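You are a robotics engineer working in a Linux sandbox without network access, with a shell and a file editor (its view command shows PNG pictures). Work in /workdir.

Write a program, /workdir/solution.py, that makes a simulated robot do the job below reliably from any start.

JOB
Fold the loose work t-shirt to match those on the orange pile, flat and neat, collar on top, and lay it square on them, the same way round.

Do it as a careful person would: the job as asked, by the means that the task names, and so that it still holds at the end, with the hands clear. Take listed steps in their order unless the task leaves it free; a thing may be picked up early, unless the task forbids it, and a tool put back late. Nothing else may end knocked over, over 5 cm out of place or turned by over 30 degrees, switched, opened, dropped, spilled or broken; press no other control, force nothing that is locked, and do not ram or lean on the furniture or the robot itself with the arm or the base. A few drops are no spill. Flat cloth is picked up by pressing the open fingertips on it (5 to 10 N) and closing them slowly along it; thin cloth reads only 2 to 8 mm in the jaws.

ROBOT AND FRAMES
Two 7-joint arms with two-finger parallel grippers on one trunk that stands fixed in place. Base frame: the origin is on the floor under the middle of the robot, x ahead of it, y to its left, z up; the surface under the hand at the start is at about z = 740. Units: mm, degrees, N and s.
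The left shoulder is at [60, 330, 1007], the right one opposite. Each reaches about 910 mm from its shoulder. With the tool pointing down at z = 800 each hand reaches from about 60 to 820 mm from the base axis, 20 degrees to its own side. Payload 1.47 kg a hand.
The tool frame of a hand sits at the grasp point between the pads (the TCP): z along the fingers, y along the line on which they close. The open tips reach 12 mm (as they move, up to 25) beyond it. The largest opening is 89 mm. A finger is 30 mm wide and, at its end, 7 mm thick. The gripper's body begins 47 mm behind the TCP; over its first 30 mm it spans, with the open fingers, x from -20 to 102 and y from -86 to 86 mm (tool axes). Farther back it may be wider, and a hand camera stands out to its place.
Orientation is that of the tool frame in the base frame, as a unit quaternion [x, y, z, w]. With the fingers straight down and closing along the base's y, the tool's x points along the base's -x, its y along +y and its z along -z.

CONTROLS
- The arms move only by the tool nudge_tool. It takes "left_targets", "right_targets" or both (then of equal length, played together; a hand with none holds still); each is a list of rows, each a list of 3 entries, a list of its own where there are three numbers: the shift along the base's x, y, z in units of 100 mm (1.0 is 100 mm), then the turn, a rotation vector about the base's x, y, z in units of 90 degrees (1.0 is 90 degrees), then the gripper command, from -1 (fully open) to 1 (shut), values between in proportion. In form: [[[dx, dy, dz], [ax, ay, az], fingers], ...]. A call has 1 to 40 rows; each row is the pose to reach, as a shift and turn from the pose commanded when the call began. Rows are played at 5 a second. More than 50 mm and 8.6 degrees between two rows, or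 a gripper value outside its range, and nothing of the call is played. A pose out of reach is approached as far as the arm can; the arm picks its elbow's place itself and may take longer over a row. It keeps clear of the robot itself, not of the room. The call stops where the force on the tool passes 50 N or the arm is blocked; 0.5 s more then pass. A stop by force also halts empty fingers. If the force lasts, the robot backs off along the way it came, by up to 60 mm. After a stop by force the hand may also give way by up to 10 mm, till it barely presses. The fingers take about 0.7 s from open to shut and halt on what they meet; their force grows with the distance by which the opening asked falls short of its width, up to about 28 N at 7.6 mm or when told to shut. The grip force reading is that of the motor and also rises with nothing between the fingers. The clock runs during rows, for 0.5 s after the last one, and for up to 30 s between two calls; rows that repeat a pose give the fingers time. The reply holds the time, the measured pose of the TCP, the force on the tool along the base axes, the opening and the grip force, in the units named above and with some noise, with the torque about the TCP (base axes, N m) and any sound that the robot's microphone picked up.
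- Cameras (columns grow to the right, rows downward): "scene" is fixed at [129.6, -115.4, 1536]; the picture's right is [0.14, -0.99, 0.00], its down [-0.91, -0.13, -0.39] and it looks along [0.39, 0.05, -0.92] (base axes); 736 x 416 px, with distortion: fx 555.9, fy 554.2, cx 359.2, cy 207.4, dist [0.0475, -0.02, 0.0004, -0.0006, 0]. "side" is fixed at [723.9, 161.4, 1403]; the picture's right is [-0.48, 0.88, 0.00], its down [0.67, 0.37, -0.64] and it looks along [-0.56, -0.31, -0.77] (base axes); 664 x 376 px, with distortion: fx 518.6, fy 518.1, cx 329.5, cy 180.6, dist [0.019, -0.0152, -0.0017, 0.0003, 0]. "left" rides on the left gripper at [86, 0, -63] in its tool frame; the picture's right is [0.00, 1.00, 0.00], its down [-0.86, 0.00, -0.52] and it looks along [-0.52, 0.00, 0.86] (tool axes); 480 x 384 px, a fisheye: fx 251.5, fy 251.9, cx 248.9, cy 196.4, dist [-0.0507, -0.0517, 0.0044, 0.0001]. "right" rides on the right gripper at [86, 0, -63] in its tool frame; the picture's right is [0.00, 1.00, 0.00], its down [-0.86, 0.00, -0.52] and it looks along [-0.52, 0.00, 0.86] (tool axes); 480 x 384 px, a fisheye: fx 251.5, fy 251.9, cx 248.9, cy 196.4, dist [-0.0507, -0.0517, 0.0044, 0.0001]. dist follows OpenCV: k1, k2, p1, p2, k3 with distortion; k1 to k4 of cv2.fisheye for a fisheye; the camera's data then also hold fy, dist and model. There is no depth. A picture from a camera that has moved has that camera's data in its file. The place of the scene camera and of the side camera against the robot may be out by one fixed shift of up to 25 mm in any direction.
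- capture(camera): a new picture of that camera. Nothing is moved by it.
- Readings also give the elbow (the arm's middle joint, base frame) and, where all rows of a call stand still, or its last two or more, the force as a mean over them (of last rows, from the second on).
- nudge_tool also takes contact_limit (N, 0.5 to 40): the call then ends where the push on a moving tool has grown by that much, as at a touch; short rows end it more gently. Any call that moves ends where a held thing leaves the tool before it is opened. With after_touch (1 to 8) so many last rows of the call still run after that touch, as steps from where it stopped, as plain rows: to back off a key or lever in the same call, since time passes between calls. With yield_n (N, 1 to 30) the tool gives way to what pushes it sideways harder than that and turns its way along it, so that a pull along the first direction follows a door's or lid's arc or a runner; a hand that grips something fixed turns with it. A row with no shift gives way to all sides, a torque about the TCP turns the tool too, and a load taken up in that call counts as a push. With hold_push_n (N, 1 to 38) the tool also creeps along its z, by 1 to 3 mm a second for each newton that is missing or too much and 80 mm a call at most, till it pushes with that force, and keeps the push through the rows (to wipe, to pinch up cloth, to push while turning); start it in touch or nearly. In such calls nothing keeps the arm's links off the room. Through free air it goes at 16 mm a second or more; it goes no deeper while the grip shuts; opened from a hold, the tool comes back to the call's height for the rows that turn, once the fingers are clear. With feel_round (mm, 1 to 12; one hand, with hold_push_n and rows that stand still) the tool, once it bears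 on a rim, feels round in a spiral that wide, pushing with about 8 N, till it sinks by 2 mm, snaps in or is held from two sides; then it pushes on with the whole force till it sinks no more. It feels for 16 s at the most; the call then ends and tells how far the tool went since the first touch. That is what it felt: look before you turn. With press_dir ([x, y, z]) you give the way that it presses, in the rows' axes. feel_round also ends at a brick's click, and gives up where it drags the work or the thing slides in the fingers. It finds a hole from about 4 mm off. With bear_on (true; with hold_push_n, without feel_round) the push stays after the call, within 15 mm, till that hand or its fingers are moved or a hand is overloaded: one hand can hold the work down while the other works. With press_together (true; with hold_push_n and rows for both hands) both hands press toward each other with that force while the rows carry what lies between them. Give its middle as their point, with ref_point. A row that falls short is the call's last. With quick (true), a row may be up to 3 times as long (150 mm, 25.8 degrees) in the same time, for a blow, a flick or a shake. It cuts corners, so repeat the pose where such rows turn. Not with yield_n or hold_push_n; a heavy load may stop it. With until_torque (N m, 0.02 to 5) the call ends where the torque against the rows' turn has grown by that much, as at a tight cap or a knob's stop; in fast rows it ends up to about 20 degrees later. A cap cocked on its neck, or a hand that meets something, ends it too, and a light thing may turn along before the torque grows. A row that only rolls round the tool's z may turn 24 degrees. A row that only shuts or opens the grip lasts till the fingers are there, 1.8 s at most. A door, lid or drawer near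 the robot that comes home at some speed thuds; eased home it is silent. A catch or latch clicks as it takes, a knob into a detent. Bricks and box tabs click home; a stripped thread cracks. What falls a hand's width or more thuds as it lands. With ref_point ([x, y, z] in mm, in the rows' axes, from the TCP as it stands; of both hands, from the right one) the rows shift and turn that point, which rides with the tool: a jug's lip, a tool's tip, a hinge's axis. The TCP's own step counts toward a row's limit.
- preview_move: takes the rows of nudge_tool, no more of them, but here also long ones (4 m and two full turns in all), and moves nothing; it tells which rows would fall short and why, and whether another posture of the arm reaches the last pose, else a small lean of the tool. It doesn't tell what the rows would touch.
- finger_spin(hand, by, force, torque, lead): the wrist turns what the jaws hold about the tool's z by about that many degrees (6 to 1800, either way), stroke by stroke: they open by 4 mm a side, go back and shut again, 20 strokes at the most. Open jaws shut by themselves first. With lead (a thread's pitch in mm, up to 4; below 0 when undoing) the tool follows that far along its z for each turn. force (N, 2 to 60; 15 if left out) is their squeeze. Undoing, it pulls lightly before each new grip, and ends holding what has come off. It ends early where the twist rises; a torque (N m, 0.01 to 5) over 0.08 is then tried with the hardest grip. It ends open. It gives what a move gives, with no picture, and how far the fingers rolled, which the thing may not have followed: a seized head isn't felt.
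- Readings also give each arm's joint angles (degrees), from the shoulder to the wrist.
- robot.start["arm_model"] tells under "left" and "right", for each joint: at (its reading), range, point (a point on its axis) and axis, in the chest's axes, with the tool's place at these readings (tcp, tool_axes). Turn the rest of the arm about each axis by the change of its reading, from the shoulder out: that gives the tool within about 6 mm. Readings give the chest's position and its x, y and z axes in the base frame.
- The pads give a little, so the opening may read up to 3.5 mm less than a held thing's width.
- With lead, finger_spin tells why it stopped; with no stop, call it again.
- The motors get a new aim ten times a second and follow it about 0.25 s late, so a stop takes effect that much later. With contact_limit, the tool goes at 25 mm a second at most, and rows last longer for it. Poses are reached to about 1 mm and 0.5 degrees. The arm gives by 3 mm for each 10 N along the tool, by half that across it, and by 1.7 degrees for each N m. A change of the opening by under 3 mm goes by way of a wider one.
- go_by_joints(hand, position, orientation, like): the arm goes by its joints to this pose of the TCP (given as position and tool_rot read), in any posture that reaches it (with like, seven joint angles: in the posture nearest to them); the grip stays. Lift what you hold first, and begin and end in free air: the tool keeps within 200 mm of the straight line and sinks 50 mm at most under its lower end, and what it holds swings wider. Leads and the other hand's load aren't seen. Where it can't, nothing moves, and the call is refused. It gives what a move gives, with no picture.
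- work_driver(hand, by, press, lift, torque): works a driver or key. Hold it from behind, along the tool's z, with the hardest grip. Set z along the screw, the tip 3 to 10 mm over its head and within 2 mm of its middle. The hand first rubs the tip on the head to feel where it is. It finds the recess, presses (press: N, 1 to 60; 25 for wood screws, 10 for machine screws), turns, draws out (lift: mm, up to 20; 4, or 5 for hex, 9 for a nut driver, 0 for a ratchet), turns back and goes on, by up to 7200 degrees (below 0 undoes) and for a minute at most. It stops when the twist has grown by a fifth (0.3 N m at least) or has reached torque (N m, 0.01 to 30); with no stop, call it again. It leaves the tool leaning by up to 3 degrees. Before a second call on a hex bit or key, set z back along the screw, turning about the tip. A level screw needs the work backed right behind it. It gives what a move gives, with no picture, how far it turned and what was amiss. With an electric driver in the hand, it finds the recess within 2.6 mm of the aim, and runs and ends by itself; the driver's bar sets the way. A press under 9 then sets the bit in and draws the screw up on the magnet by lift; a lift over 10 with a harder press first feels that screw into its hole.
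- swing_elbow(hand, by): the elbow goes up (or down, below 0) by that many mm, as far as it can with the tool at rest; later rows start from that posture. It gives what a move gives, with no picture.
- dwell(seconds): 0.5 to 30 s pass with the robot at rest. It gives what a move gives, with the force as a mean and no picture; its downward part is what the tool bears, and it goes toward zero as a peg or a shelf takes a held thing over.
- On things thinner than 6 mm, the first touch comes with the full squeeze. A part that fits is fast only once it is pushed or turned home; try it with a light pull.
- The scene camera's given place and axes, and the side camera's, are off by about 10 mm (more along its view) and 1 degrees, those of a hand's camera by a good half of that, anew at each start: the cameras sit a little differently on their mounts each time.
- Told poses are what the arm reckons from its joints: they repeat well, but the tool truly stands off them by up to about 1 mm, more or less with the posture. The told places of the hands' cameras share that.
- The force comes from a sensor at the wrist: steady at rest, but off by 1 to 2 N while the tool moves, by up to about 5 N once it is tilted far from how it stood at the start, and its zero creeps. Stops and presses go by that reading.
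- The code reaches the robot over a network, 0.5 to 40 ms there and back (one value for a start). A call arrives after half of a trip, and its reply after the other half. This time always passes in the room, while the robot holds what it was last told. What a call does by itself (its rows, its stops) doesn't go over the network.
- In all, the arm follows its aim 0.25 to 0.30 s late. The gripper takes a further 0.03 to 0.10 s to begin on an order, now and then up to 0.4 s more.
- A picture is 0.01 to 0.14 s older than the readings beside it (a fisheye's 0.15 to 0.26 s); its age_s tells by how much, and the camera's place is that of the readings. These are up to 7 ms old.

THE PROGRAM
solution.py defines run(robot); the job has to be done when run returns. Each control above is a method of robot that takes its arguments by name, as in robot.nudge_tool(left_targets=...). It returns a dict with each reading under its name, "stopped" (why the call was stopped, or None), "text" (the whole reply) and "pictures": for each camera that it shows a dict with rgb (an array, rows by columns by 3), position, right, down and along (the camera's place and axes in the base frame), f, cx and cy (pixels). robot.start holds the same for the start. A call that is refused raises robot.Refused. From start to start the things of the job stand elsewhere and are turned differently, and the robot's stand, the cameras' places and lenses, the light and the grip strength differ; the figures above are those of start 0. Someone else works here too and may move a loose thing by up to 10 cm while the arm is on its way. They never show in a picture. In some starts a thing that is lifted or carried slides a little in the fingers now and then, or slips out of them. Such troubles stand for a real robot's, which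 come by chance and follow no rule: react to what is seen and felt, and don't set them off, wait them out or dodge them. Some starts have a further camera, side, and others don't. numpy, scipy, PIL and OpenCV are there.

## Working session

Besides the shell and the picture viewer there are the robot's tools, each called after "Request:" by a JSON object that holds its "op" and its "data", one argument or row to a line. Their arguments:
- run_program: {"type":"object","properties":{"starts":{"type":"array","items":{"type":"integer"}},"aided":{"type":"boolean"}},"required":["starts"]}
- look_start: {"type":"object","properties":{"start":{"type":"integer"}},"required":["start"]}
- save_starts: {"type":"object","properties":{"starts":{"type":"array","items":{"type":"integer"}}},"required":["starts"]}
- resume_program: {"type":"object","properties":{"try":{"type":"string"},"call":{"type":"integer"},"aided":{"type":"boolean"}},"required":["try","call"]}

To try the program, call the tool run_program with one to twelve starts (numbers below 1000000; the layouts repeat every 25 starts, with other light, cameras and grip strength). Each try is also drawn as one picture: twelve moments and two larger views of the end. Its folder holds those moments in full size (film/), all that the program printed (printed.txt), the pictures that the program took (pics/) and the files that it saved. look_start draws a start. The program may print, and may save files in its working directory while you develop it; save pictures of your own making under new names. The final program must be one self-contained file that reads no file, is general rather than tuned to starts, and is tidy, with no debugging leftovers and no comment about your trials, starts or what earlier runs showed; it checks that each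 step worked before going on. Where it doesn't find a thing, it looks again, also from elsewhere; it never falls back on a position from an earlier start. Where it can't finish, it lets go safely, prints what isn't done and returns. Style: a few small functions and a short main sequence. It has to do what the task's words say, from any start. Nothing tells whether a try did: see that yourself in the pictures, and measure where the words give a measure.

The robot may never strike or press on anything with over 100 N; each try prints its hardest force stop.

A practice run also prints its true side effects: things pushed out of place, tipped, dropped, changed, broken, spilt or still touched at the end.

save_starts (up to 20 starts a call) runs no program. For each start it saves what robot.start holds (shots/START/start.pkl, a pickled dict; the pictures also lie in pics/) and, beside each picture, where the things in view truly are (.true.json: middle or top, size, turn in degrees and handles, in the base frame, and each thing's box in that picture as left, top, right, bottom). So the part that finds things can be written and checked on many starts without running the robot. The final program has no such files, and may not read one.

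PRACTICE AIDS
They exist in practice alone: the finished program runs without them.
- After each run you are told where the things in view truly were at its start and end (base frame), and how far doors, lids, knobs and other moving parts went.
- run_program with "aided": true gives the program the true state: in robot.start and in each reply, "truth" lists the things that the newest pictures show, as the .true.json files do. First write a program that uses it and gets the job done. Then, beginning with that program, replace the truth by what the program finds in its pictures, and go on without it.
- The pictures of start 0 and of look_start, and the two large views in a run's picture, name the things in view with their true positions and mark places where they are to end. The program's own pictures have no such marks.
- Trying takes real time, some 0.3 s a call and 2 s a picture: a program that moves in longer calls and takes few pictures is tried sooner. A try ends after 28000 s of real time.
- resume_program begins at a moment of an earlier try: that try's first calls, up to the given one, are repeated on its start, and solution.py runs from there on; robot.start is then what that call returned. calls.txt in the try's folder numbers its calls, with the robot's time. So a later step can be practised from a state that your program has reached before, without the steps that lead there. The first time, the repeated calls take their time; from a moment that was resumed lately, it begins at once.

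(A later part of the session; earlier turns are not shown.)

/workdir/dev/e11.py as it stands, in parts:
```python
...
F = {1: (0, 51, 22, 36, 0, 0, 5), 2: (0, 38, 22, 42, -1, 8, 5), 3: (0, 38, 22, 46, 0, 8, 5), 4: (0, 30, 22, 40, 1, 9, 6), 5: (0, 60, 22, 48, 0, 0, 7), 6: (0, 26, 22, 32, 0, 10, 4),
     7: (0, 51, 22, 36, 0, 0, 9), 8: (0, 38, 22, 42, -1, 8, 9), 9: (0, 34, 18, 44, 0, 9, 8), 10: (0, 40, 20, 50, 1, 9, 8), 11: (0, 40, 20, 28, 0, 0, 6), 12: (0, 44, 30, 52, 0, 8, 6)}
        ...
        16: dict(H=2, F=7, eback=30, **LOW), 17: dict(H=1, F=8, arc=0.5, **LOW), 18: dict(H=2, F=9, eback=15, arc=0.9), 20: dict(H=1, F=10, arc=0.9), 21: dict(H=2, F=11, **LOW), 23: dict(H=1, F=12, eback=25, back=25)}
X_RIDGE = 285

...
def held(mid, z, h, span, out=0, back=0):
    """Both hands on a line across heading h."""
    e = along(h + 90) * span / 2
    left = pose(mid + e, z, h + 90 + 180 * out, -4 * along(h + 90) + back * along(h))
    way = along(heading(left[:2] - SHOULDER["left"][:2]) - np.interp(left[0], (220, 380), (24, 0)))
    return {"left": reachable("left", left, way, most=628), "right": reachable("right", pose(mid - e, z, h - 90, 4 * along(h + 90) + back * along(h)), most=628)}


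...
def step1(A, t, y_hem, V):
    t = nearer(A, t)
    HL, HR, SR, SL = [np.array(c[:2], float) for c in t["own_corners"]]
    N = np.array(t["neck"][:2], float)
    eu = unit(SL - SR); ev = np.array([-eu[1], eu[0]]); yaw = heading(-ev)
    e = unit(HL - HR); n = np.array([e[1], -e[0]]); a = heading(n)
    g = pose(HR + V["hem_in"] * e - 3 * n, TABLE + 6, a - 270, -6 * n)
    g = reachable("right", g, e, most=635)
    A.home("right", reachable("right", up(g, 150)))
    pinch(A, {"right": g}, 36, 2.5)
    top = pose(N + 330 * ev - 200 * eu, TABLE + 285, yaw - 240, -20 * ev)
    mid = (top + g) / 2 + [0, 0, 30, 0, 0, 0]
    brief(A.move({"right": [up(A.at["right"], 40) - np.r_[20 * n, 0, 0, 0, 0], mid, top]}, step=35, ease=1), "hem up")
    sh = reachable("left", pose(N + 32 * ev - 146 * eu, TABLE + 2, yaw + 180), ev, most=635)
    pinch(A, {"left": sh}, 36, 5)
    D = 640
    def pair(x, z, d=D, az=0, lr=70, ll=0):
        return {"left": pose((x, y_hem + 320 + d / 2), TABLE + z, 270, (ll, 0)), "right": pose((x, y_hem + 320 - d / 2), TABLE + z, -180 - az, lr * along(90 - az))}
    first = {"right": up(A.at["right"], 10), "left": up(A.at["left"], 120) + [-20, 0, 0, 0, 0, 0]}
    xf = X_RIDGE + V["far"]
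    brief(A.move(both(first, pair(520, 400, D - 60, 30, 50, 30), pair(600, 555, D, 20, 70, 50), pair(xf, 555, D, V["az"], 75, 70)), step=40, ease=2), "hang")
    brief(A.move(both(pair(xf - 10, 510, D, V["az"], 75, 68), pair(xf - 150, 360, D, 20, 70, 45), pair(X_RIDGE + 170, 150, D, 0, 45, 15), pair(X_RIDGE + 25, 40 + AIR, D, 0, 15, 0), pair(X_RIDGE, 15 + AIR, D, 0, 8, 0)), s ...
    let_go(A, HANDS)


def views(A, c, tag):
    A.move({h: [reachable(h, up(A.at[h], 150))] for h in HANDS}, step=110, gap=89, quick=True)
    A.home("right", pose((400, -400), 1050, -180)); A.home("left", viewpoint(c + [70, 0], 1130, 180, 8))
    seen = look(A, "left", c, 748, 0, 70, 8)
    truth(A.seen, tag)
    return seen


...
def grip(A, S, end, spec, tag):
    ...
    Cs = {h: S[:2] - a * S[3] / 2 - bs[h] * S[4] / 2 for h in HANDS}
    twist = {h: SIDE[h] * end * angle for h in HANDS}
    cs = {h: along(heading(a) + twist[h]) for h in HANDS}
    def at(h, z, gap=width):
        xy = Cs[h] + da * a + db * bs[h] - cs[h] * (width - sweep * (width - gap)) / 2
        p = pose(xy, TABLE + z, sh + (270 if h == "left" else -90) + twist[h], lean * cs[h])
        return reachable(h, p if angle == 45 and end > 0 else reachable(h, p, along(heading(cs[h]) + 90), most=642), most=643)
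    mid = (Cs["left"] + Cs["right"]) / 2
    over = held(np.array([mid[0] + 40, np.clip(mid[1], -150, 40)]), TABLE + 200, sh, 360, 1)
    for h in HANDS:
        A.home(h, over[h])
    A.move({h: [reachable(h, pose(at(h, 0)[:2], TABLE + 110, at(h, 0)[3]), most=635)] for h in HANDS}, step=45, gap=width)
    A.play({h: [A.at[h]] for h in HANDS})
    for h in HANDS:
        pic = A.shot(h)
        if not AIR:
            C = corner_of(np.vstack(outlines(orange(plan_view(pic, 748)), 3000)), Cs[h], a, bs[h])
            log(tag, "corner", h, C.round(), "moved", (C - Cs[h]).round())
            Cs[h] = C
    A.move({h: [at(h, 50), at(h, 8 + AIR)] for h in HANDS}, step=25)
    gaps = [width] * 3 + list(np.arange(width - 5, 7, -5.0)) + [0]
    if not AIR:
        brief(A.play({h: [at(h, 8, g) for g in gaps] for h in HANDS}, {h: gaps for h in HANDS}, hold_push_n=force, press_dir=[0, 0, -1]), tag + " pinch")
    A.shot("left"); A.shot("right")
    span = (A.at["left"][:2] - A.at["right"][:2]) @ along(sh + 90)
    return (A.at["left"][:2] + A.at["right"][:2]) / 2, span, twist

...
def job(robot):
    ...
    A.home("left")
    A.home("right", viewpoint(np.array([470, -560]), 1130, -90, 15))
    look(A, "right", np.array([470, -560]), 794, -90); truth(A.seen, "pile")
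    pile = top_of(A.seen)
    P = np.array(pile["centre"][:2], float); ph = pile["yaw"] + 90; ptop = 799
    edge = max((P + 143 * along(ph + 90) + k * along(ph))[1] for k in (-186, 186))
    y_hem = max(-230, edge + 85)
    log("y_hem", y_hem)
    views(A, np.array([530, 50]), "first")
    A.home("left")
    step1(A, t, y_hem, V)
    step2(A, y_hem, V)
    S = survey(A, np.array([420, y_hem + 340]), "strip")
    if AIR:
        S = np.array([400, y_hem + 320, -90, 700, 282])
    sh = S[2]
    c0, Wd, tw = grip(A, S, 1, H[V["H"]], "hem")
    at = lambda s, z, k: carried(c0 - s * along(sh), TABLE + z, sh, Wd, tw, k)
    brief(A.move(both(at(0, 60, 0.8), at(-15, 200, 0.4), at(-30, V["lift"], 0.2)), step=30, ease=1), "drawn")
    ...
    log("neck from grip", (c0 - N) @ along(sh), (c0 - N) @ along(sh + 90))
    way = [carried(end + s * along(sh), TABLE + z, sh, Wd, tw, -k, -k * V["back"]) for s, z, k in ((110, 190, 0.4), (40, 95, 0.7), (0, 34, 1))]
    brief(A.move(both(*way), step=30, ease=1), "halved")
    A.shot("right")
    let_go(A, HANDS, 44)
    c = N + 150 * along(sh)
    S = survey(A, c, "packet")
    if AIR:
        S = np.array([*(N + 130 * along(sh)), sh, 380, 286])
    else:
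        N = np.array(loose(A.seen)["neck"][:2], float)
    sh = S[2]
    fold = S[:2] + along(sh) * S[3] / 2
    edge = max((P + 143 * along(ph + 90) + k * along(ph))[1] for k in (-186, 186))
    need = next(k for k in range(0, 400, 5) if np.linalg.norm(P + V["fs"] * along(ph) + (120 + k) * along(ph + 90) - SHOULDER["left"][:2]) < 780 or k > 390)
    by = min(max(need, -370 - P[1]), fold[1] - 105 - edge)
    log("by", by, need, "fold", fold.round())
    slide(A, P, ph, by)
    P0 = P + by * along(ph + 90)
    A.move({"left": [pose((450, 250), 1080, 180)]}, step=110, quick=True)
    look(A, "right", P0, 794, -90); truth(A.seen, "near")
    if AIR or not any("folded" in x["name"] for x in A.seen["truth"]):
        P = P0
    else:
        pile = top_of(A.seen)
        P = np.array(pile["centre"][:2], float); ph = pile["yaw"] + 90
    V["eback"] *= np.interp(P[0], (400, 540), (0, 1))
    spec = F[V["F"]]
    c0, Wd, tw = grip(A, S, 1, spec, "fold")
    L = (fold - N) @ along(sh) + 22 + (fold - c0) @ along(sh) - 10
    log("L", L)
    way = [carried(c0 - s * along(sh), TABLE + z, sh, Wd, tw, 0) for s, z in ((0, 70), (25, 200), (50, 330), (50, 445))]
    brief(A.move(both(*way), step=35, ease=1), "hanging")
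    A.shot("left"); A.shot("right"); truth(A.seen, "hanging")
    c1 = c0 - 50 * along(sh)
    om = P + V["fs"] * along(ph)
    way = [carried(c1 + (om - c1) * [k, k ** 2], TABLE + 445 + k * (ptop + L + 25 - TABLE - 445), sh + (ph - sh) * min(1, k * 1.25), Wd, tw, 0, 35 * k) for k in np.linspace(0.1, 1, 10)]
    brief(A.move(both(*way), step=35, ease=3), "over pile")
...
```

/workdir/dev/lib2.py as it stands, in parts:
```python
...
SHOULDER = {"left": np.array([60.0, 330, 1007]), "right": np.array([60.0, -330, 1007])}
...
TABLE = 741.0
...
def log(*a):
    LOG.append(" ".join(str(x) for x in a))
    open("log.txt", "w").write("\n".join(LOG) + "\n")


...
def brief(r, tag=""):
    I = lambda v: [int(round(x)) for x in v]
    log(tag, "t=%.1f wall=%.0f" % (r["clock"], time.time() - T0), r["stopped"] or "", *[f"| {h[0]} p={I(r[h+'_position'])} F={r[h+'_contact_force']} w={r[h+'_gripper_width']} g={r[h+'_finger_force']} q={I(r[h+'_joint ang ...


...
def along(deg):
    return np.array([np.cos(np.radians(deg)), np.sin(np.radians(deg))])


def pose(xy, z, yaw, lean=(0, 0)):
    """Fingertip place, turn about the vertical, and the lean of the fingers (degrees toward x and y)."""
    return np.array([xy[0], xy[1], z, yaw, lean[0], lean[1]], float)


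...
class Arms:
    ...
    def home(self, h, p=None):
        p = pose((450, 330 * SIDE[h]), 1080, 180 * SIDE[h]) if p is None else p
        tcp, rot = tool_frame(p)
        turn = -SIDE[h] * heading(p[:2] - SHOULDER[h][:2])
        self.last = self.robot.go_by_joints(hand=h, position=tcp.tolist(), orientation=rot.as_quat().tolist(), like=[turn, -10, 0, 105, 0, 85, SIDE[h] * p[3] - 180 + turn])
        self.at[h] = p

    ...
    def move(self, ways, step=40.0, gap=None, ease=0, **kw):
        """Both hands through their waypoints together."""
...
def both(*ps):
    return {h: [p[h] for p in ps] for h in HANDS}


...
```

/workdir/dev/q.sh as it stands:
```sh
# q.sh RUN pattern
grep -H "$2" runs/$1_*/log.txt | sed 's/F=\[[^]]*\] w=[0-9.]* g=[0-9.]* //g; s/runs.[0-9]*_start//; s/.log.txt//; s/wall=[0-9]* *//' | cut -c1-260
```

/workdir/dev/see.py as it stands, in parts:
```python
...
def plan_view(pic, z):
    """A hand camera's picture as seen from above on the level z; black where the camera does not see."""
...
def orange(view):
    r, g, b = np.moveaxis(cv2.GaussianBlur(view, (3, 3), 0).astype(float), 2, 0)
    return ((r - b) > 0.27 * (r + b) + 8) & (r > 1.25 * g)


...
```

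View /workdir/runs/024_start23/film.png

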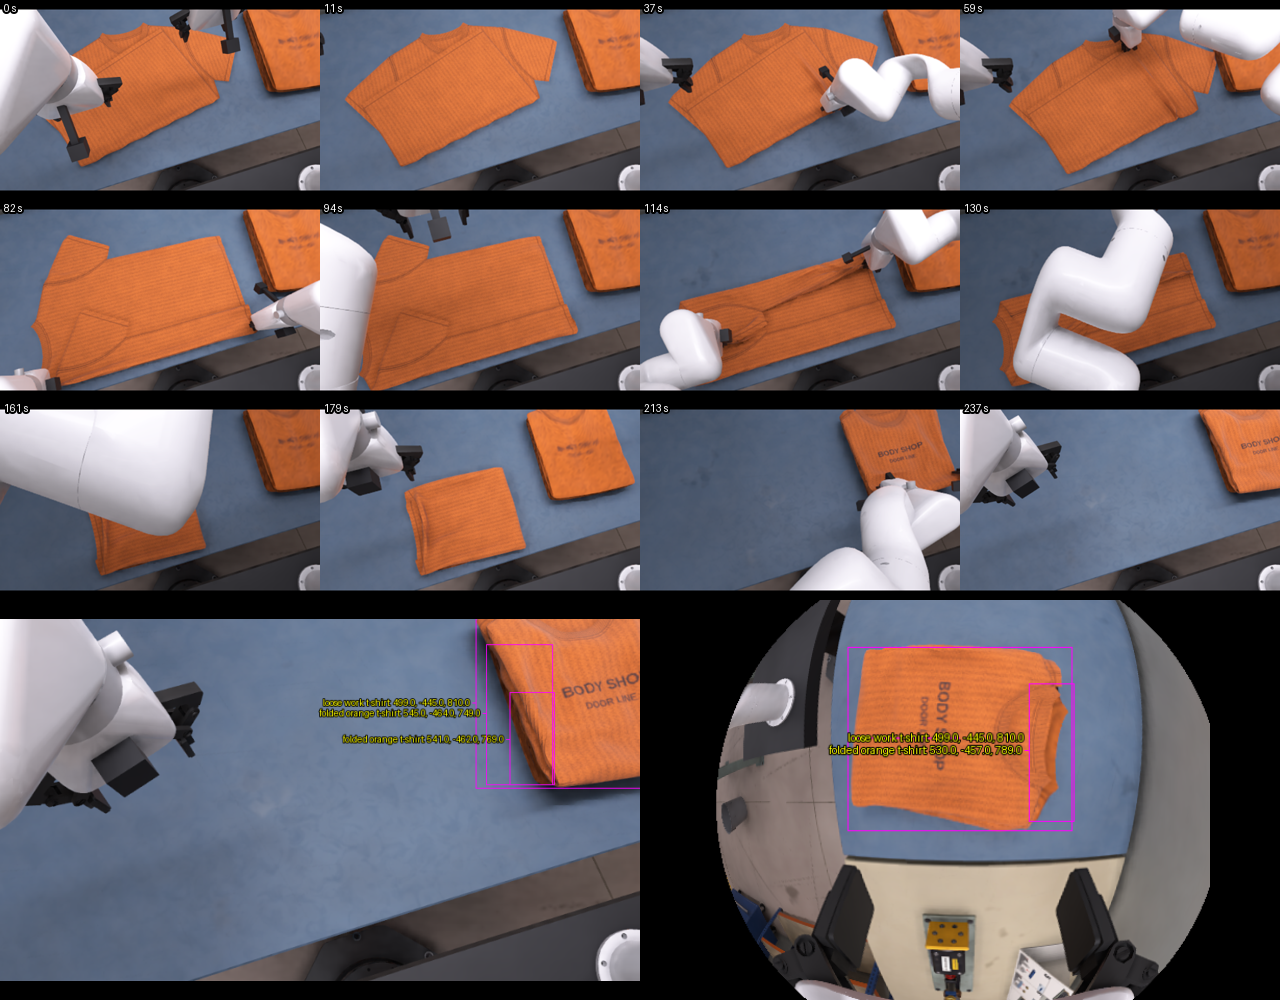

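```bash
cd /workdir; grep -v TRUTH runs/024_start12/log.txt | head -40 | cut -c1-330; echo; grep -v TRUTH runs/024_start21/log.txt | head -12 | cut -c1-430; cat runs/024_start12/calls.txt | tail -8; cat runs/024_start12/printed.txt; grep -H "^hang" runs/02[14]_*/log.txt runs/019_*/log.txt | grep -v hanging | sed 's/q=\[[^]]*\]//g; s/runs.//; s/wall=[0-9]*//' | cut -c1-200
```

```text
layout 12 {'H': 1, 'F': 3, 'back': 25, 'eback': 30}
y_hem -230
pinch t=39.6 wall=157  | l p=[450, 330, 1105] F=[0.3, 0.2, -0.4] w=88.7 g=0.0 q=[0, -16, 0, 111, 0, 85, 0] | r p=[610, -48, 770] F=[0.3, -0.1, 2.1] w=2.7 g=8.8 q=[28, 46, -1, 81, 2, 58, 97]
hem up t=43.1 wall=203  | l p=[450, 330, 1105] F=[0.2, 0.1, 0.3] w=88.7 g=0.0 q=[0, -16, 0, 111, 0, 85, 0] | r p=[321, -188, 1048] F=[0.3, 0.2, -0.7] w=2.7 g=8.8 q=[33, -51, 3, 149, -10, 66, 100]
pinch t=50.7 wall=320  | l p=[626, -140, 770] F=[0.3, -0.2, 3.9] w=4.1 g=27.7 q=[36, 67, 12, 48, -18, 60, 47] | r p=[321, -188, 1048] F=[-0.1, 0.1, -1.0] w=2.7 g=8.8 q=[33, -51, 3, 149, -10, 66, 99]
hang t=57.8 wall=568  | l p=[806, 411, 1300] F=[0.2, -2.4, -0.8] w=3.1 g=27.8 q=[6, 20, -15, 74, 31, 19, 62] | r p=[813, -247, 1303] F=[0.3, 1.5, -1.0] w=2.7 g=8.6 q=[145, -48, -108, 52, 3, 43, 39]
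laid t=64.2 wall=732  | l p=[284, 409, 781] F=[0.3, -1.2, 0.0] w=2.7 g=27.5 q=[-7, -23, -18, 175, -14, 28, 79] | r p=[285, -234, 781] F=[0.2, 0.8, 0.2] w=3.1 g=9.5 q=[52, -27, -47, 175, -27, 26, 33]
let go t=66.5 wall=757  | l p=[285, 411, 851] F=[-0.2, 0.4, 0.4] w=29.9 g=0.2 q=[-6, -40, -16, 171, -14, 50, 81] | r p=[285, -234, 850] F=[0.2, -0.1, -0.2] w=29.9 g=0.0 q=[48, -47, -38, 172, -25, 49, 36]
ridge [261.   0.] -0.2 hem 357 sleeve 501
pinch t=98.4 wall=956  | l p=[753, 295, 768] F=[-0.5, -0.4, 5.1] w=3.1 g=11.2 q=[4, 60, -1, 58, 1, 62, 99] | r p=[616, -225, 767] F=[-0.5, 0.0, 5.8] w=3.1 g=9.3 q=[9, 34, 1, 105, -1, 41, -79]
side over t=102.9 wall=1019  | l p=[361, 298, 784] F=[0.3, -0.3, 0.4] w=3.1 g=11.6 q=[6, -9, 0, 163, -1, 26, 90] | r p=[495, -226, 784] F=[-0.1, -0.6, -0.8] w=2.7 g=9.6 q=[10, 14, 3, 133, -2, 33, -75]
let go t=105.2 wall=1044  | l p=[362, 297, 859] F=[0.2, -0.1, 0.3] w=36.0 g=0.0 q=[6, -23, 0, 159, 0, 44, 89] | r p=[496, -224, 858] F=[0.1, 0.0, -0.3] w=36.0 g=0.1 q=[10, 5, 4, 131, -1, 45, -75]
strip seen [[411.5, 85.0, -89.6, 705.1, 276.8, 1.9], [414.8, 104.0, -89.9, 702.2, 276.8, 1.8]]
hem corner left [ 546. -254.] moved [-7.  3.]
hem corner right [ 268. -233.] moved [-8. 25.]
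hem pinch t=127.5 wall=1112  | l p=[519, -256, 772] F=[0.1, 0.8, 5.1] w=0.0 g=19.6 q=[60, 70, -9, 42, -9, 62, 62] | r p=[289, -234, 769] F=[-0.6, 0.4, 5.0] w=2.7 g=27.8 q=[-8, -19, 38, 173, 39, 25, -7]
drawn t=130.7 wall=1155  | l p=[520, -264, 1059] F=[0.0, -0.3, 0.4] w=0.0 g=20.3 q=[50, 41, 3, 53, 2, 61, 51] | r p=[286, -274, 1064] F=[-0.2, 0.2, -1.2] w=2.7 g=27.7 q=[-14, -56, 16, 142, 14, 89, -4]
upright t=134.1 wall=1196  | l p=[527, 16, 1026] F=[-0.2, 0.0, -0.3] w=0.0 g=20.6 q=[34, 20, -1, 81, 2, 83, 33] | r p=[287, 15, 1026] F=[0.0, -0.4, -0.9] w=2.7 g=27.6 q=[-20, -39, 61, 121, 32, 79, 30]
neck from grip 488.7464934541307 8.539301204978399
halved t=137.4 wall=1240  | l p=[517, 260, 798] F=[0.2, -0.2, -0.2] w=0.0 g=19.8 q=[28, 22, -10, 119, -23, 54, 34] | r p=[277, 259, 798] F=[0.1, -0.6, -0.2] w=2.7 g=27.8 q=[-63, -48, 126, 107, 79, 36, 17]
let go t=140.6 wall=1274  | l p=[518, 261, 867] F=[0.0, -0.1, -0.1] w=43.9 g=0.1 q=[28, 15, -10, 117, -22, 63, 31] | r p=[276, 258, 867] F=[0.0, -0.1, -0.6] w=43.9 g=0.2 q=[-58, -42, 118, 108, 70, 41, 23]
packet seen [[345.3, 77.5, -111.6, 416.0, 264.5, -11.2], [359.3, 93.0, -104.8, 399.7, 275.2, 2.3]]
by 195.8517442301204 360 fold [ 289. -108.]
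down t=155.7 wall=1289  | l p=[404, 96, 1154] F=[0.1, 0.0, -0.2] w=88.7 g=0.1 q=[46, -4, -14, 89, 4, 101, -147] | r p=[436, -756, 759] F=[-0.3, -0.4, -0.2] w=88.7 g=0.1 q=[-49, 38, -1, 100, 7, 47, -140]
pushed t=159.9 wall=1296  | l p=[405, 95, 1154] F=[0.1, 0.2, 0.0] w=88.7 g=0.0 q=[46, -4, -14, 89, 4, 101, -147] | r p=[455, -530, 757] F=[-0.6, -2.1, 0.2] w=88.7 g=0.4 q=[-33, 19, 5, 132, 7, 32, -120]
Traceback (most recent call last):
  File "solution.py", line 173, in run
    job(robot)
    ~~~^^^^^^^
  File "solution.py", line 481, in job
    c0, Wd, tw = grip(A, S, 1, spec, "fold")
                 ~~~~^^^^^^^^^^^^^^^^^^^^^^^
  File "solution.py", line 402, in grip
    A.move({h: [reachable(h, pose(at(h, 0)[:2], TABLE + 110, at(h, 0)[3]), most=635)] for h in HANDS}, step=45, gap=width)
    ~~~~~~^^^^^^^^^^^^^^^^^^^^^^^^^^^^^^^^^^^^^^^^^^^^^^^^^^^^^^^^^^^^^^^^^^^^^^^^^^^^^^^^^^^^^^^^^^^^^^^^^^^^^^^^^^^^^^^^
  File "solution.py", line 146, in move
    return self.play(paths, gaps, **kw)
           ~~~~~~~~~^^^^^^^^^^^^^^^^^^^
  File "solution.py", line 121, in play
    self.last = self.robot.nudge_tool(**args, **kw)

layout 21 {'H': 2, 'F': 11, 'fs': 180, 'dip': 5}
y_hem -230
pinch t=37.2 wall=124  | l p=[450, 330, 1105] F=[-0.1, 0.3, -0.2] w=88.8 g=0.1 q=[-1, -17, 1, 112, 0, 85, 0] | r p=[600, 0, 771] F=[-0.2, 0.2, 2.4] w=3.2 g=3.7 q=[32, 50, -1, 75, 1, 61, 95]
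hem up t=40.8 wall=165  | l p=[450, 330, 1105] F=[-0.5, -0.3, 0.1] w=88.8 g=0.0 q=[-1, -17, 1, 112, 0, 85, 0] | r p=[328, -172, 1048] F=[0.0, 0.1, -0.4] w=3.2 g=3.5 q=[34, -49, 2, 148, -9, 64, 94]
pinch t=51.5 wall=305  | l p=[629, -91, 767] F=[-0.7, 0.8, 6.4] w=4.0 g=28.1 q=[31, 65, 12, 50, -12, 66, 46] | r p=[328, -173, 1048] F=[-0.1, 0.4, -0.2] w=3.2 g=3.1 q=[34, -49, 2, 148, -9, 64, 94]
TROUBLE: stopped in row 25 (left hand): the force on the tool passed its limit at 50 N (the readings are from after the stop); the commanded pose is now the measured one []
hang t=57.0 wall=499 stopped in row 25 (left hand): the force on the tool passed its limit at 50 N (the readings are from after the stop); the commanded pose is now the measured one | l p=[562, 403, 1271] F=[-2.6, -1.7, -3.7] w=3.6 g=27.5 q=[6, -22, -13, 108, 2, 49, 81] | r p=[573, -244, 1267] F=[0.4, 0.6, -0.6] w=3.2 g=4.1 q=[86, -43, -66, 102, 14, 56, 29]
laid t=63.6 wall=677  | l p=[284, 409, 781] F=[0.2, -0.7, 0.0] w=3.2 g=28.1 q=[-8, -23, -16, 175, -14, 27, 79] | r p=[284, -233, 782] F=[0.2, 1.1, 0.0] w=3.2 g=4.9 q=[50, -27, -44, 175, -25, 26, 32]
let go t=65.9 wall=702  | l p=[286, 410, 851] F=[0.1, -0.1, -0.3] w=30.4 g=0.1 q=[-8, -40, -14, 170, -11, 49, 79] | r p=[285, -233, 851] F=[0.2, 0.0, -0.3] w=30.4 g=0.1 q=[46, -46, -34, 171, -22, 48, 34]
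ridge [263.   0.] -1.5 hem 359 sleeve 497
pinch t=95.3 wall=823  | l p=[760, 299, 767] F=[-1.0, 0.0, 4.3] w=2.9 g=27.8 q=[3, 62, -2, 54, 2, 64, 97] | r p=[615, -222, 769] F=[-0.5, -0.3, 5.0] w=2.9 g=28.3 q=[10, 33, 2, 106, -1, 41, -76]
side over t=99.8 wall=915  | l p=[374, 308, 784] F=[0.2, 0.0, 0.1] w=2.9 g=28.0 q=[6, -7, -2, 161, 0, 26, 86] | r p=[490, -219, 785] F=[0.5, 0.0, 0.4] w=2.9 g=27.7 q=[11, 14, 4, 134, -1, 33, -73]
80 162.1 s nudge_tool
81 164.4 s nudge_tool
82 166.4 s nudge_tool
83 166.4 s capture
84 169.9 s nudge_tool
85 169.9 s capture
86 172.6 s go_by_joints
87 174.1 s go_by_joints
crashed
021_start0/log.txt:hang t=42.4   | l p=[806, 410, 1302] F=[1.4, -0.7, 1.7] w=3.3 g=27.7  | r p=[814, -246, 1303] F=[-0.2, 2.0, -0.8] w=3.3 g=3.4 
021_start1/log.txt:hang t=47.7   | l p=[806, 410, 1299] F=[0.2, -2.4, -0.5] w=3.5 g=5.5  | r p=[814, -247, 1303] F=[-0.8, 1.7, -0.8] w=3.2 g=8.1 
021_start11/log.txt:hang t=63.5   | l p=[805, 410, 1300] F=[0.0, -0.8, -1.0] w=3.2 g=27.6  | r p=[814, -247, 1302] F=[0.0, 1.8, -1.2] w=3.2 g=4.7 
021_start2/log.txt:hang t=44.4   | l p=[806, 410, 1300] F=[0.6, -1.8, -0.5] w=3.3 g=28.0  | r p=[814, -248, 1302] F=[0.7, 2.0, -0.9] w=2.6 g=8.0 
021_start22/log.txt:hang t=47.7   | l p=[806, 411, 1301] F=[-0.4, -1.6, -1.5] w=3.1 g=27.9  | r p=[814, -247, 1302] F=[-0.9, 0.2, -1.9] w=3.1 g=3.9 
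021_start23/log.txt:hang t=55.9   | l p=[806, 430, 1302] F=[0.8, -0.9, -1.3] w=3.2 g=21.7  | r p=[814, -228, 1302] F=[0.5, 0.2, 0.2] w=3.2 g=4.8 
021_start3/log.txt:hang t=46.8   | l p=[805, 411, 1301] F=[-1.0, -1.8, -1.8] w=3.5 g=5.4  | r p=[814, -249, 1302] F=[0.0, 1.8, -0.2] w=3.2 g=5.0 
021_start4/log.txt:hang t=43.2   | l p=[806, 410, 1300] F=[-0.3, -2.2, -0.5] w=3.6 g=27.6  | r p=[814, -248, 1303] F=[-0.2, 3.1, -1.2] w=3.2 g=4.5 
021_start5/log.txt:hang t=62.8   | l p=[805, 411, 1300] F=[0.6, -0.6, -0.5] w=4.0 g=3.3  | r p=[814, -247, 1302] F=[0.9, 1.7, -0.6] w=2.4 g=21.1 
021_start6/log.txt:hang t=74.7   | l p=[805, 410, 1300] F=[0.1, -2.5, -0.8] w=4.1 g=5.4  | r p=[814, -247, 1302] F=[-2.3, 1.7, -2.5] w=1.9 g=28.0 
021_start7/log.txt:hang t=56.8   | l p=[804, 411, 1301] F=[-1.2, -1.8, -0.6] w=3.6 g=28.3  | r p=[814, -247, 1303] F=[0.1, 1.6, -0.7] w=3.1 g=8.0 
021_start8/log.txt:hang t=47.4   | l p=[805, 410, 1300] F=[0.0, -1.7, -1.4] w=4.1 g=5.1  | r p=[814, -248, 1302] F=[-0.6, 1.3, -1.5] w=3.2 g=3.8 
024_start10/log.txt:hang t=65.8   | l p=[806, 410, 1299] F=[-0.1, -0.7, 0.2] w=3.5 g=6.8  | r p=[814, -248, 1303] F=[-2.8, 2.0, -1.7] w=3.1 g=3.9 
024_start11/log.txt:hang t=75.9   | l p=[806, 408, 1301] F=[-0.1, -2.7, 0.0] w=3.6 g=5.8  | r p=[814, -246, 1302] F=[-0.2, 3.4, -0.7] w=3.6 g=27.6 
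024_start12/log.txt:hang t=57.8   | l p=[806, 411, 1300] F=[0.2, -2.4, -0.8] w=3.1 g=27.8  | r p=[813, -247, 1303] F=[0.3, 1.5, -1.0] w=2.7 g=8.6 
024_start13/log.txt:hang t=62.9   | l p=[806, 411, 1300] F=[0.1, -2.0, -0.9] w=3.1 g=24.7  | r p=[813, -247, 1302] F=[0.3, 2.2, -0.8] w=3.1 g=4.0 
024_start14/log.txt:hang t=74.1   | l p=[806, 411, 1300] F=[-5.1, -1.6, -3.5] w=3.6 g=28.0  | r p=[814, -247, 1303] F=[0.5, 1.4, -0.3] w=2.9 g=11.9 
024_start15/log.txt:hang t=55.2   | l p=[806, 410, 1301] F=[1.0, -2.0, 0.6] w=4.1 g=5.2  | r p=[814, -247, 1302] F=[-0.4, 1.9, -1.0] w=3.2 g=4.8 
024_start16/log.txt:hang t=61.5   | l p=[806, 411, 1302] F=[-0.1, -3.7, -0.7] w=3.3 g=27.8  | r p=[814, -247, 1303] F=[-0.9, 3.4, 0.9] w=2.9 g=7.0 
024_start17/log.txt:hang t=57.8   | l p=[805, 411, 1300] F=[-0.5, -2.0, -0.9] w=3.5 g=27.6  | r p=[814, -247, 1303] F=[-0.1, 2.3, -0.7] w=2.9 g=10.4 
024_start18/log.txt:hang t=57.4   | l p=[805, 410, 1300] F=[-0.5, -1.8, -0.8] w=3.6 g=6.3  | r p=[814, -248, 1303] F=[1.6, 1.3, -0.9] w=2.9 g=7.8 
024_start20/log.txt:hang t=62.5   | l p=[806, 410, 1298] F=[-0.8, -2.0, -1.4] w=3.5 g=25.8  | r p=[814, -247, 1303] F=[0.0, 1.9, -0.5] w=2.9 g=6.6 
024_start21/log.txt:hang t=57.0  stopped in row 25 (left hand): the force on the tool passed its limit at 50 N (the readings are from after the stop); the commanded pose is now the measured one | l p=
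024_start23/log.txt:hang t=75.7   | l p=[806, 430, 1302] F=[0.9, -1.2, -1.6] w=3.5 g=21.6  | r p=[814, -229, 1303] F=[0.1, 0.0, 0.1] w=3.2 g=4.7 
019_start0/log.txt:hang t=43.7   | l p=[800, 390, 1300] F=[1.4, -1.7, 1.2] w=3.7 g=6.1  | r p=[809, -267, 1302] F=[-0.2, 2.0, -0.7] w=3.0 g=8.2 
019_start1/log.txt:hang t=40.3   | l p=[831, 390, 1300] F=[0.4, -2.1, -0.7] w=3.2 g=27.9  | r p=[834, -267, 1301] F=[-0.3, 1.6, -0.5] w=3.2 g=5.4 
019_start11/log.txt:hang t=61.4   | l p=[771, 390, 1301] F=[0.2, -1.8, -0.5] w=3.6 g=27.8  | r p=[779, -267, 1302] F=[-0.2, 2.7, -0.6] w=2.9 g=27.8 
019_start2/log.txt:hang t=40.3   | l p=[771, 390, 1301] F=[0.8, -1.1, -0.3] w=3.6 g=28.1  | r p=[779, -267, 1303] F=[0.8, 1.5, -0.8] w=3.3 g=3.7 
019_start22/log.txt:hang t=40.4   | l p=[801, 391, 1300] F=[-0.5, -1.7, -1.2] w=3.1 g=27.3  | r p=[809, -267, 1303] F=[-1.0, -0.3, -1.5] w=3.1 g=4.6 
019_start23/log.txt:hang t=57.0   | l p=[801, 421, 1302] F=[0.7, -1.3, -1.1] w=3.2 g=22.4  | r p=[809, -238, 1303] F=[0.3, 0.3, 0.2] w=3.2 g=6.4 
019_start3/log.txt:hang t=42.9   | l p=[800, 390, 1300] F=[-1.4, -1.7, -1.8] w=3.5 g=7.3  | r p=[809, -268, 1302] F=[-0.2, 2.2, -0.8] w=2.3 g=28.1 
019_start4/log.txt:hang t=44.2   | l p=[801, 390, 1301] F=[-0.8, -1.6, -0.3] w=3.6 g=6.1  | r p=[809, -267, 1303] F=[-1.0, 2.7, -1.2] w=3.2 g=4.1 
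019_start5/log.txt:hang t=57.5   | l p=[800, 391, 1301] F=[-0.1, -0.9, 0.8] w=4.0 g=3.0  | r p=[810, -268, 1302] F=[1.1, 1.2, -0.5] w=2.8 g=22.2 
019_start6/log.txt:hang t=63.1   | l p=[801, 394, 1300] F=[0.3, -2.8, -0.4] w=4.1 g=3.9  | r p=[810, -263, 1302] F=[-2.3, 1.9, -2.2] w=3.7 g=3.0 
019_start7/log.txt:hang t=62.0   | l p=[831, 390, 1301] F=[-1.1, -1.8, -2.4] w=3.6 g=27.8  | r p=[830, -266, 1302] F=[0.4, 2.0, -0.9] w=3.1 g=6.6 
019_start8/log.txt:hang t=42.8   | l p=[801, 391, 1301] F=[-0.6, -2.4, -0.8] w=4.1 g=5.2  | r p=[809, -267, 1302] F=[-0.8, 1.6, -1.4] w=3.2 g=2.8 
```

View /workdir/runs/024_start21/film.png

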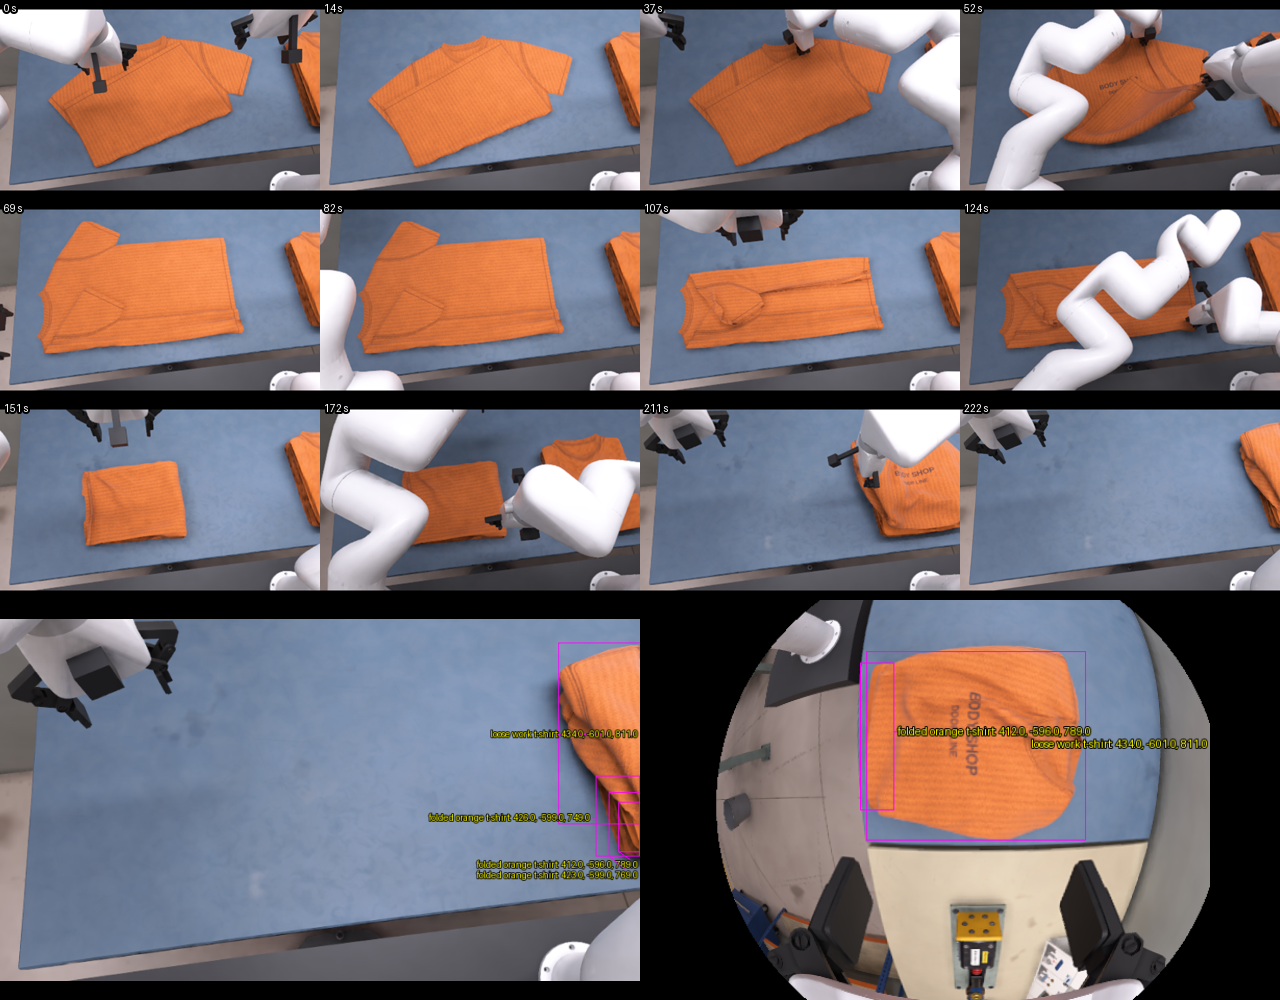

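```bash
cd /workdir; python - <<'E'
import sys,glob,cv2,numpy as np
rows=[]
for s in (11,13,18,23):
    L=sorted(glob.glob(f'runs/024_start{s}/pics/*_left.png')); R=sorted(glob.glob(f'runs/024_start{s}/pics/*_right.png'))
    ims=[cv2.imread(f) for f in (L[-5],L[-4],L[-3],R[-6],R[-3])]
    rows.append(np.hstack([cv2.resize(i,(400,320),interpolation=cv2.INTER_AREA) for i in ims]))
cv2.imwrite('dev/m.png',np.vstack(rows))
E
ls runs/024_start23/film
```

```text
00_0s.png
01_11s.png
02_37s.png
03_59s.png
04_82s.png
05_94s.png
06_114s.png
07_130s.png
08_161s.png
09_179s.png
10_213s.png
11_237s.png
```

View /workdir/dev/m.png

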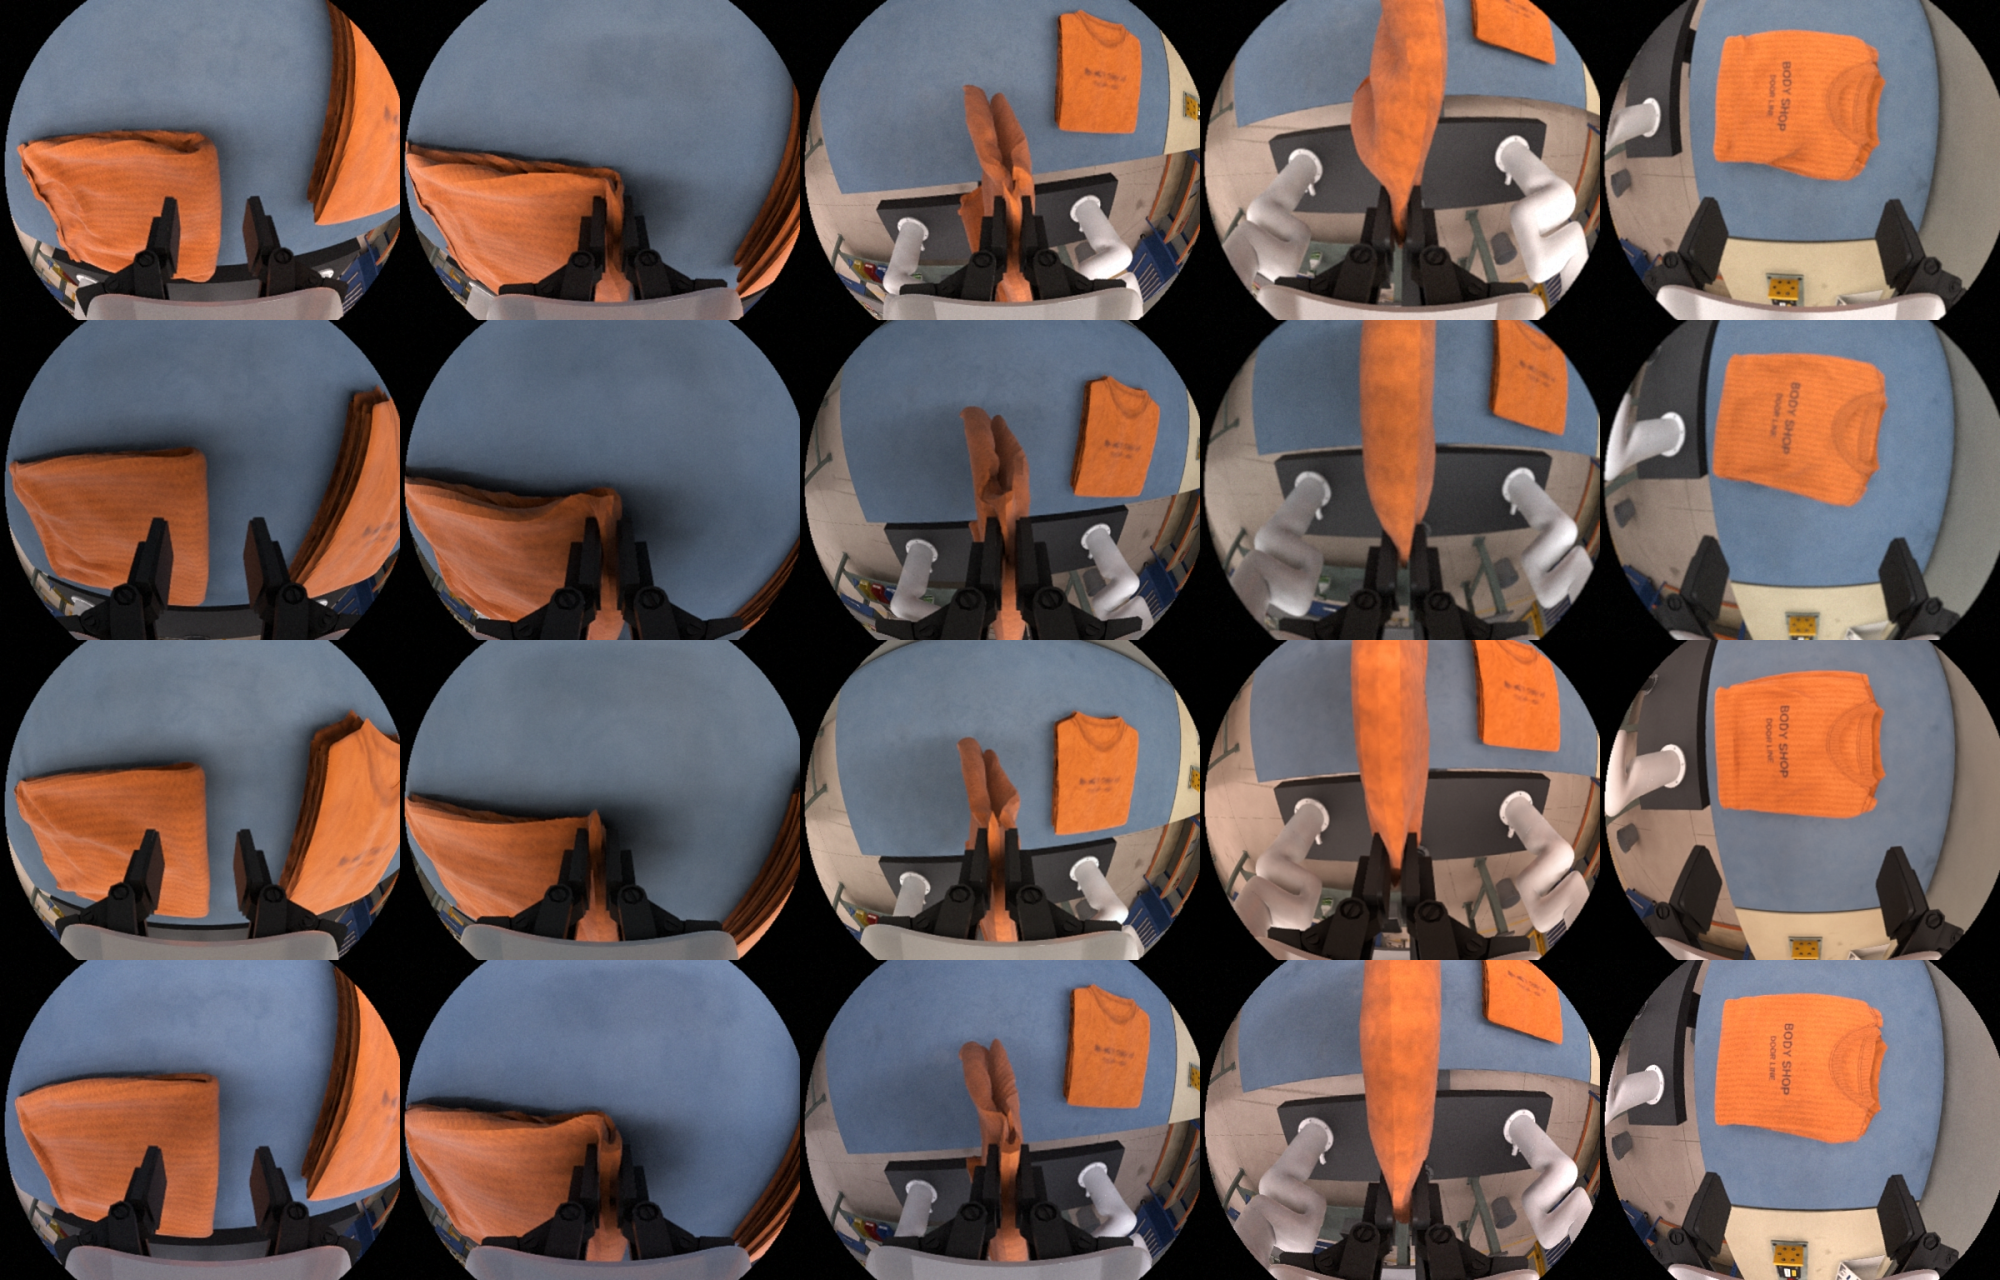

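```bash
cd /workdir; python - <<'E'
s=open('dev/e11.py').read()
a=s.index('BASE = '); b=s.index('X_RIDGE = 285')
s=s[:a]+'''BASE = dict(hem_in=85, far=545, az=42, arc=0.7, W=284, extra=15, lift=290, short=25, end_lean=0, back=0, sleeve="tip", sbite=30, hbite=22, fs=205, dip=20, eback=0, H=2, pull=0)
# grips: angle of the closing line, inner finger along, across, opening, sweep, lean, force
H = {2: (0, 26, 22, 42, 1, 6, 6), 3: (0, 26, 36, 42, 1, 6, 6), 4: (0, 30, 48, 46, 1, 6, 6)}
SYM, IN, DEEP = (lambda b: (0, 38, b, 48, 0, 9, 8)), (lambda b: (0, 36, b, 46, 1, 9, 8)), (lambda b: (0, 48, b, 58, 0.3, 8, 8))
LOW = dict(fs=185, dip=5)
VARS = {0: dict(F=SYM(35)), 1: dict(F=SYM(48), H=3), 2: dict(F=SYM(62), H=4, **LOW), 3: dict(F=IN(35), H=3, **LOW), 4: dict(F=IN(48), H=4), 5: dict(F=IN(62), eback=20),
        6: dict(F=DEEP(35), H=4, eback=20), 7: dict(F=DEEP(48), **LOW), 8: dict(F=DEEP(62), H=3), 9: dict(F=SYM(48), eback=25, **LOW), 19: dict(F=SYM(55), H=3, eback=25, W=276), 24: dict(F=SYM(42), H=4, W=276)}
'''+s[b:]
s=s.replace('''    e = along(h + 90) * span / 2
    left = pose(mid + e, z, h + 90 + 180 * out, -4 * along(h + 90) + back * along(h))''','''    e = along(h + 90) * span / 2
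    apart = np.interp(span, (150, 240), (11, 4))
    left = pose(mid + e, z, h + 90 + 180 * out, -apart * along(h + 90) + back * along(h))''').replace("h - 90, 4 * along(h + 90) + back","h - 90, apart * along(h + 90) + back")
s=s.replace("sh + (270 if h == \"left\" else -90) + twist[h], lean * cs[h])","sh + (270 if h == \"left\" else -90) + twist[h], lean * cs[h] + np.interp(db, (25, 65), (0, 9)) * bs[h])")
s=s.replace("over = held(np.array([mid[0] + 40, np.clip(mid[1], -150, 40)]), TABLE + 200, sh, 360, 1)","over = held(np.array([450, np.clip(mid[1], -150, 40)]), TABLE + 200, -90, 360, 1)")
s=s.replace('''orange(plan_view(pic, 748)), 3000)), Cs[h], a, bs[h])
            log(tag, "corner", h, C.round(), "moved", (C - Cs[h]).round())
            Cs[h] = C''','''orange(plan_view(pic, 748 if tag == "hem" else 760)), 3000)), Cs[h], a, bs[h])
            log(tag, "corner", h, C.round(), "moved", (C - Cs[h]).round())
            Cs[h] = C if tag == "hem" else Cs[h] + a * ((C - Cs[h]) @ a)''')
s=s.replace('spec = F[V["F"]]','spec = V["F"]')
s=s.replace('''    views(A, np.array([530, 50]), "first")
    A.home("left")
''','')
s=s.replace('''    L = (fold - N) @ along(sh) + 22 + (fold - c0) @ along(sh) - 10''','''    L = (fold - N) @ along(sh) + 5''')
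s=s.replace("S = np.array([*(N + 130 * along(sh)), sh, 380, 286])","S = np.array([*(N + 160 * along(sh)), sh, 360, 280])")
s=s.replace('''    brief(A.move(both(first, pair(520, 400, D - 60, 30, 50, 30), pair(600, 555, D, 20, 70, 50), pair(xf, 555, D, V["az"], 75, 70)), step=40, ease=2), "hang")
''','''    brief(A.move(both(first, pair(520, 400, D - 60, 30, 50, 30), pair(600, 555, D, 20, 70, 50), pair(xf, 555, D, V["az"], 75, 70)), step=40, ease=2), "hang")
    if A.last["stopped"]:
        brief(A.move(both(pair(600, 555, D, 20, 70, 50), pair(xf, 555, D, V["az"], 75, 70)), step=40, ease=2), "hang again")
''').replace("D = 640","D = 634")
s=s.replace("(120 + k) * along(ph + 90) - SHOULDER","(95 + k) * along(ph + 90) - SHOULDER").replace("fold[1] - 105 - edge","fold[1] - 110 - edge")
open('dev/e12.py','w').write(s)
E
sed 's/^AIR = 0/AIR = 40/' dev/e12.py > /tmp/e.py; cat dev/lib2.py dev/see.py /tmp/e.py > solution.py; python -m py_compile solution.py
```

```text
(no output)
```

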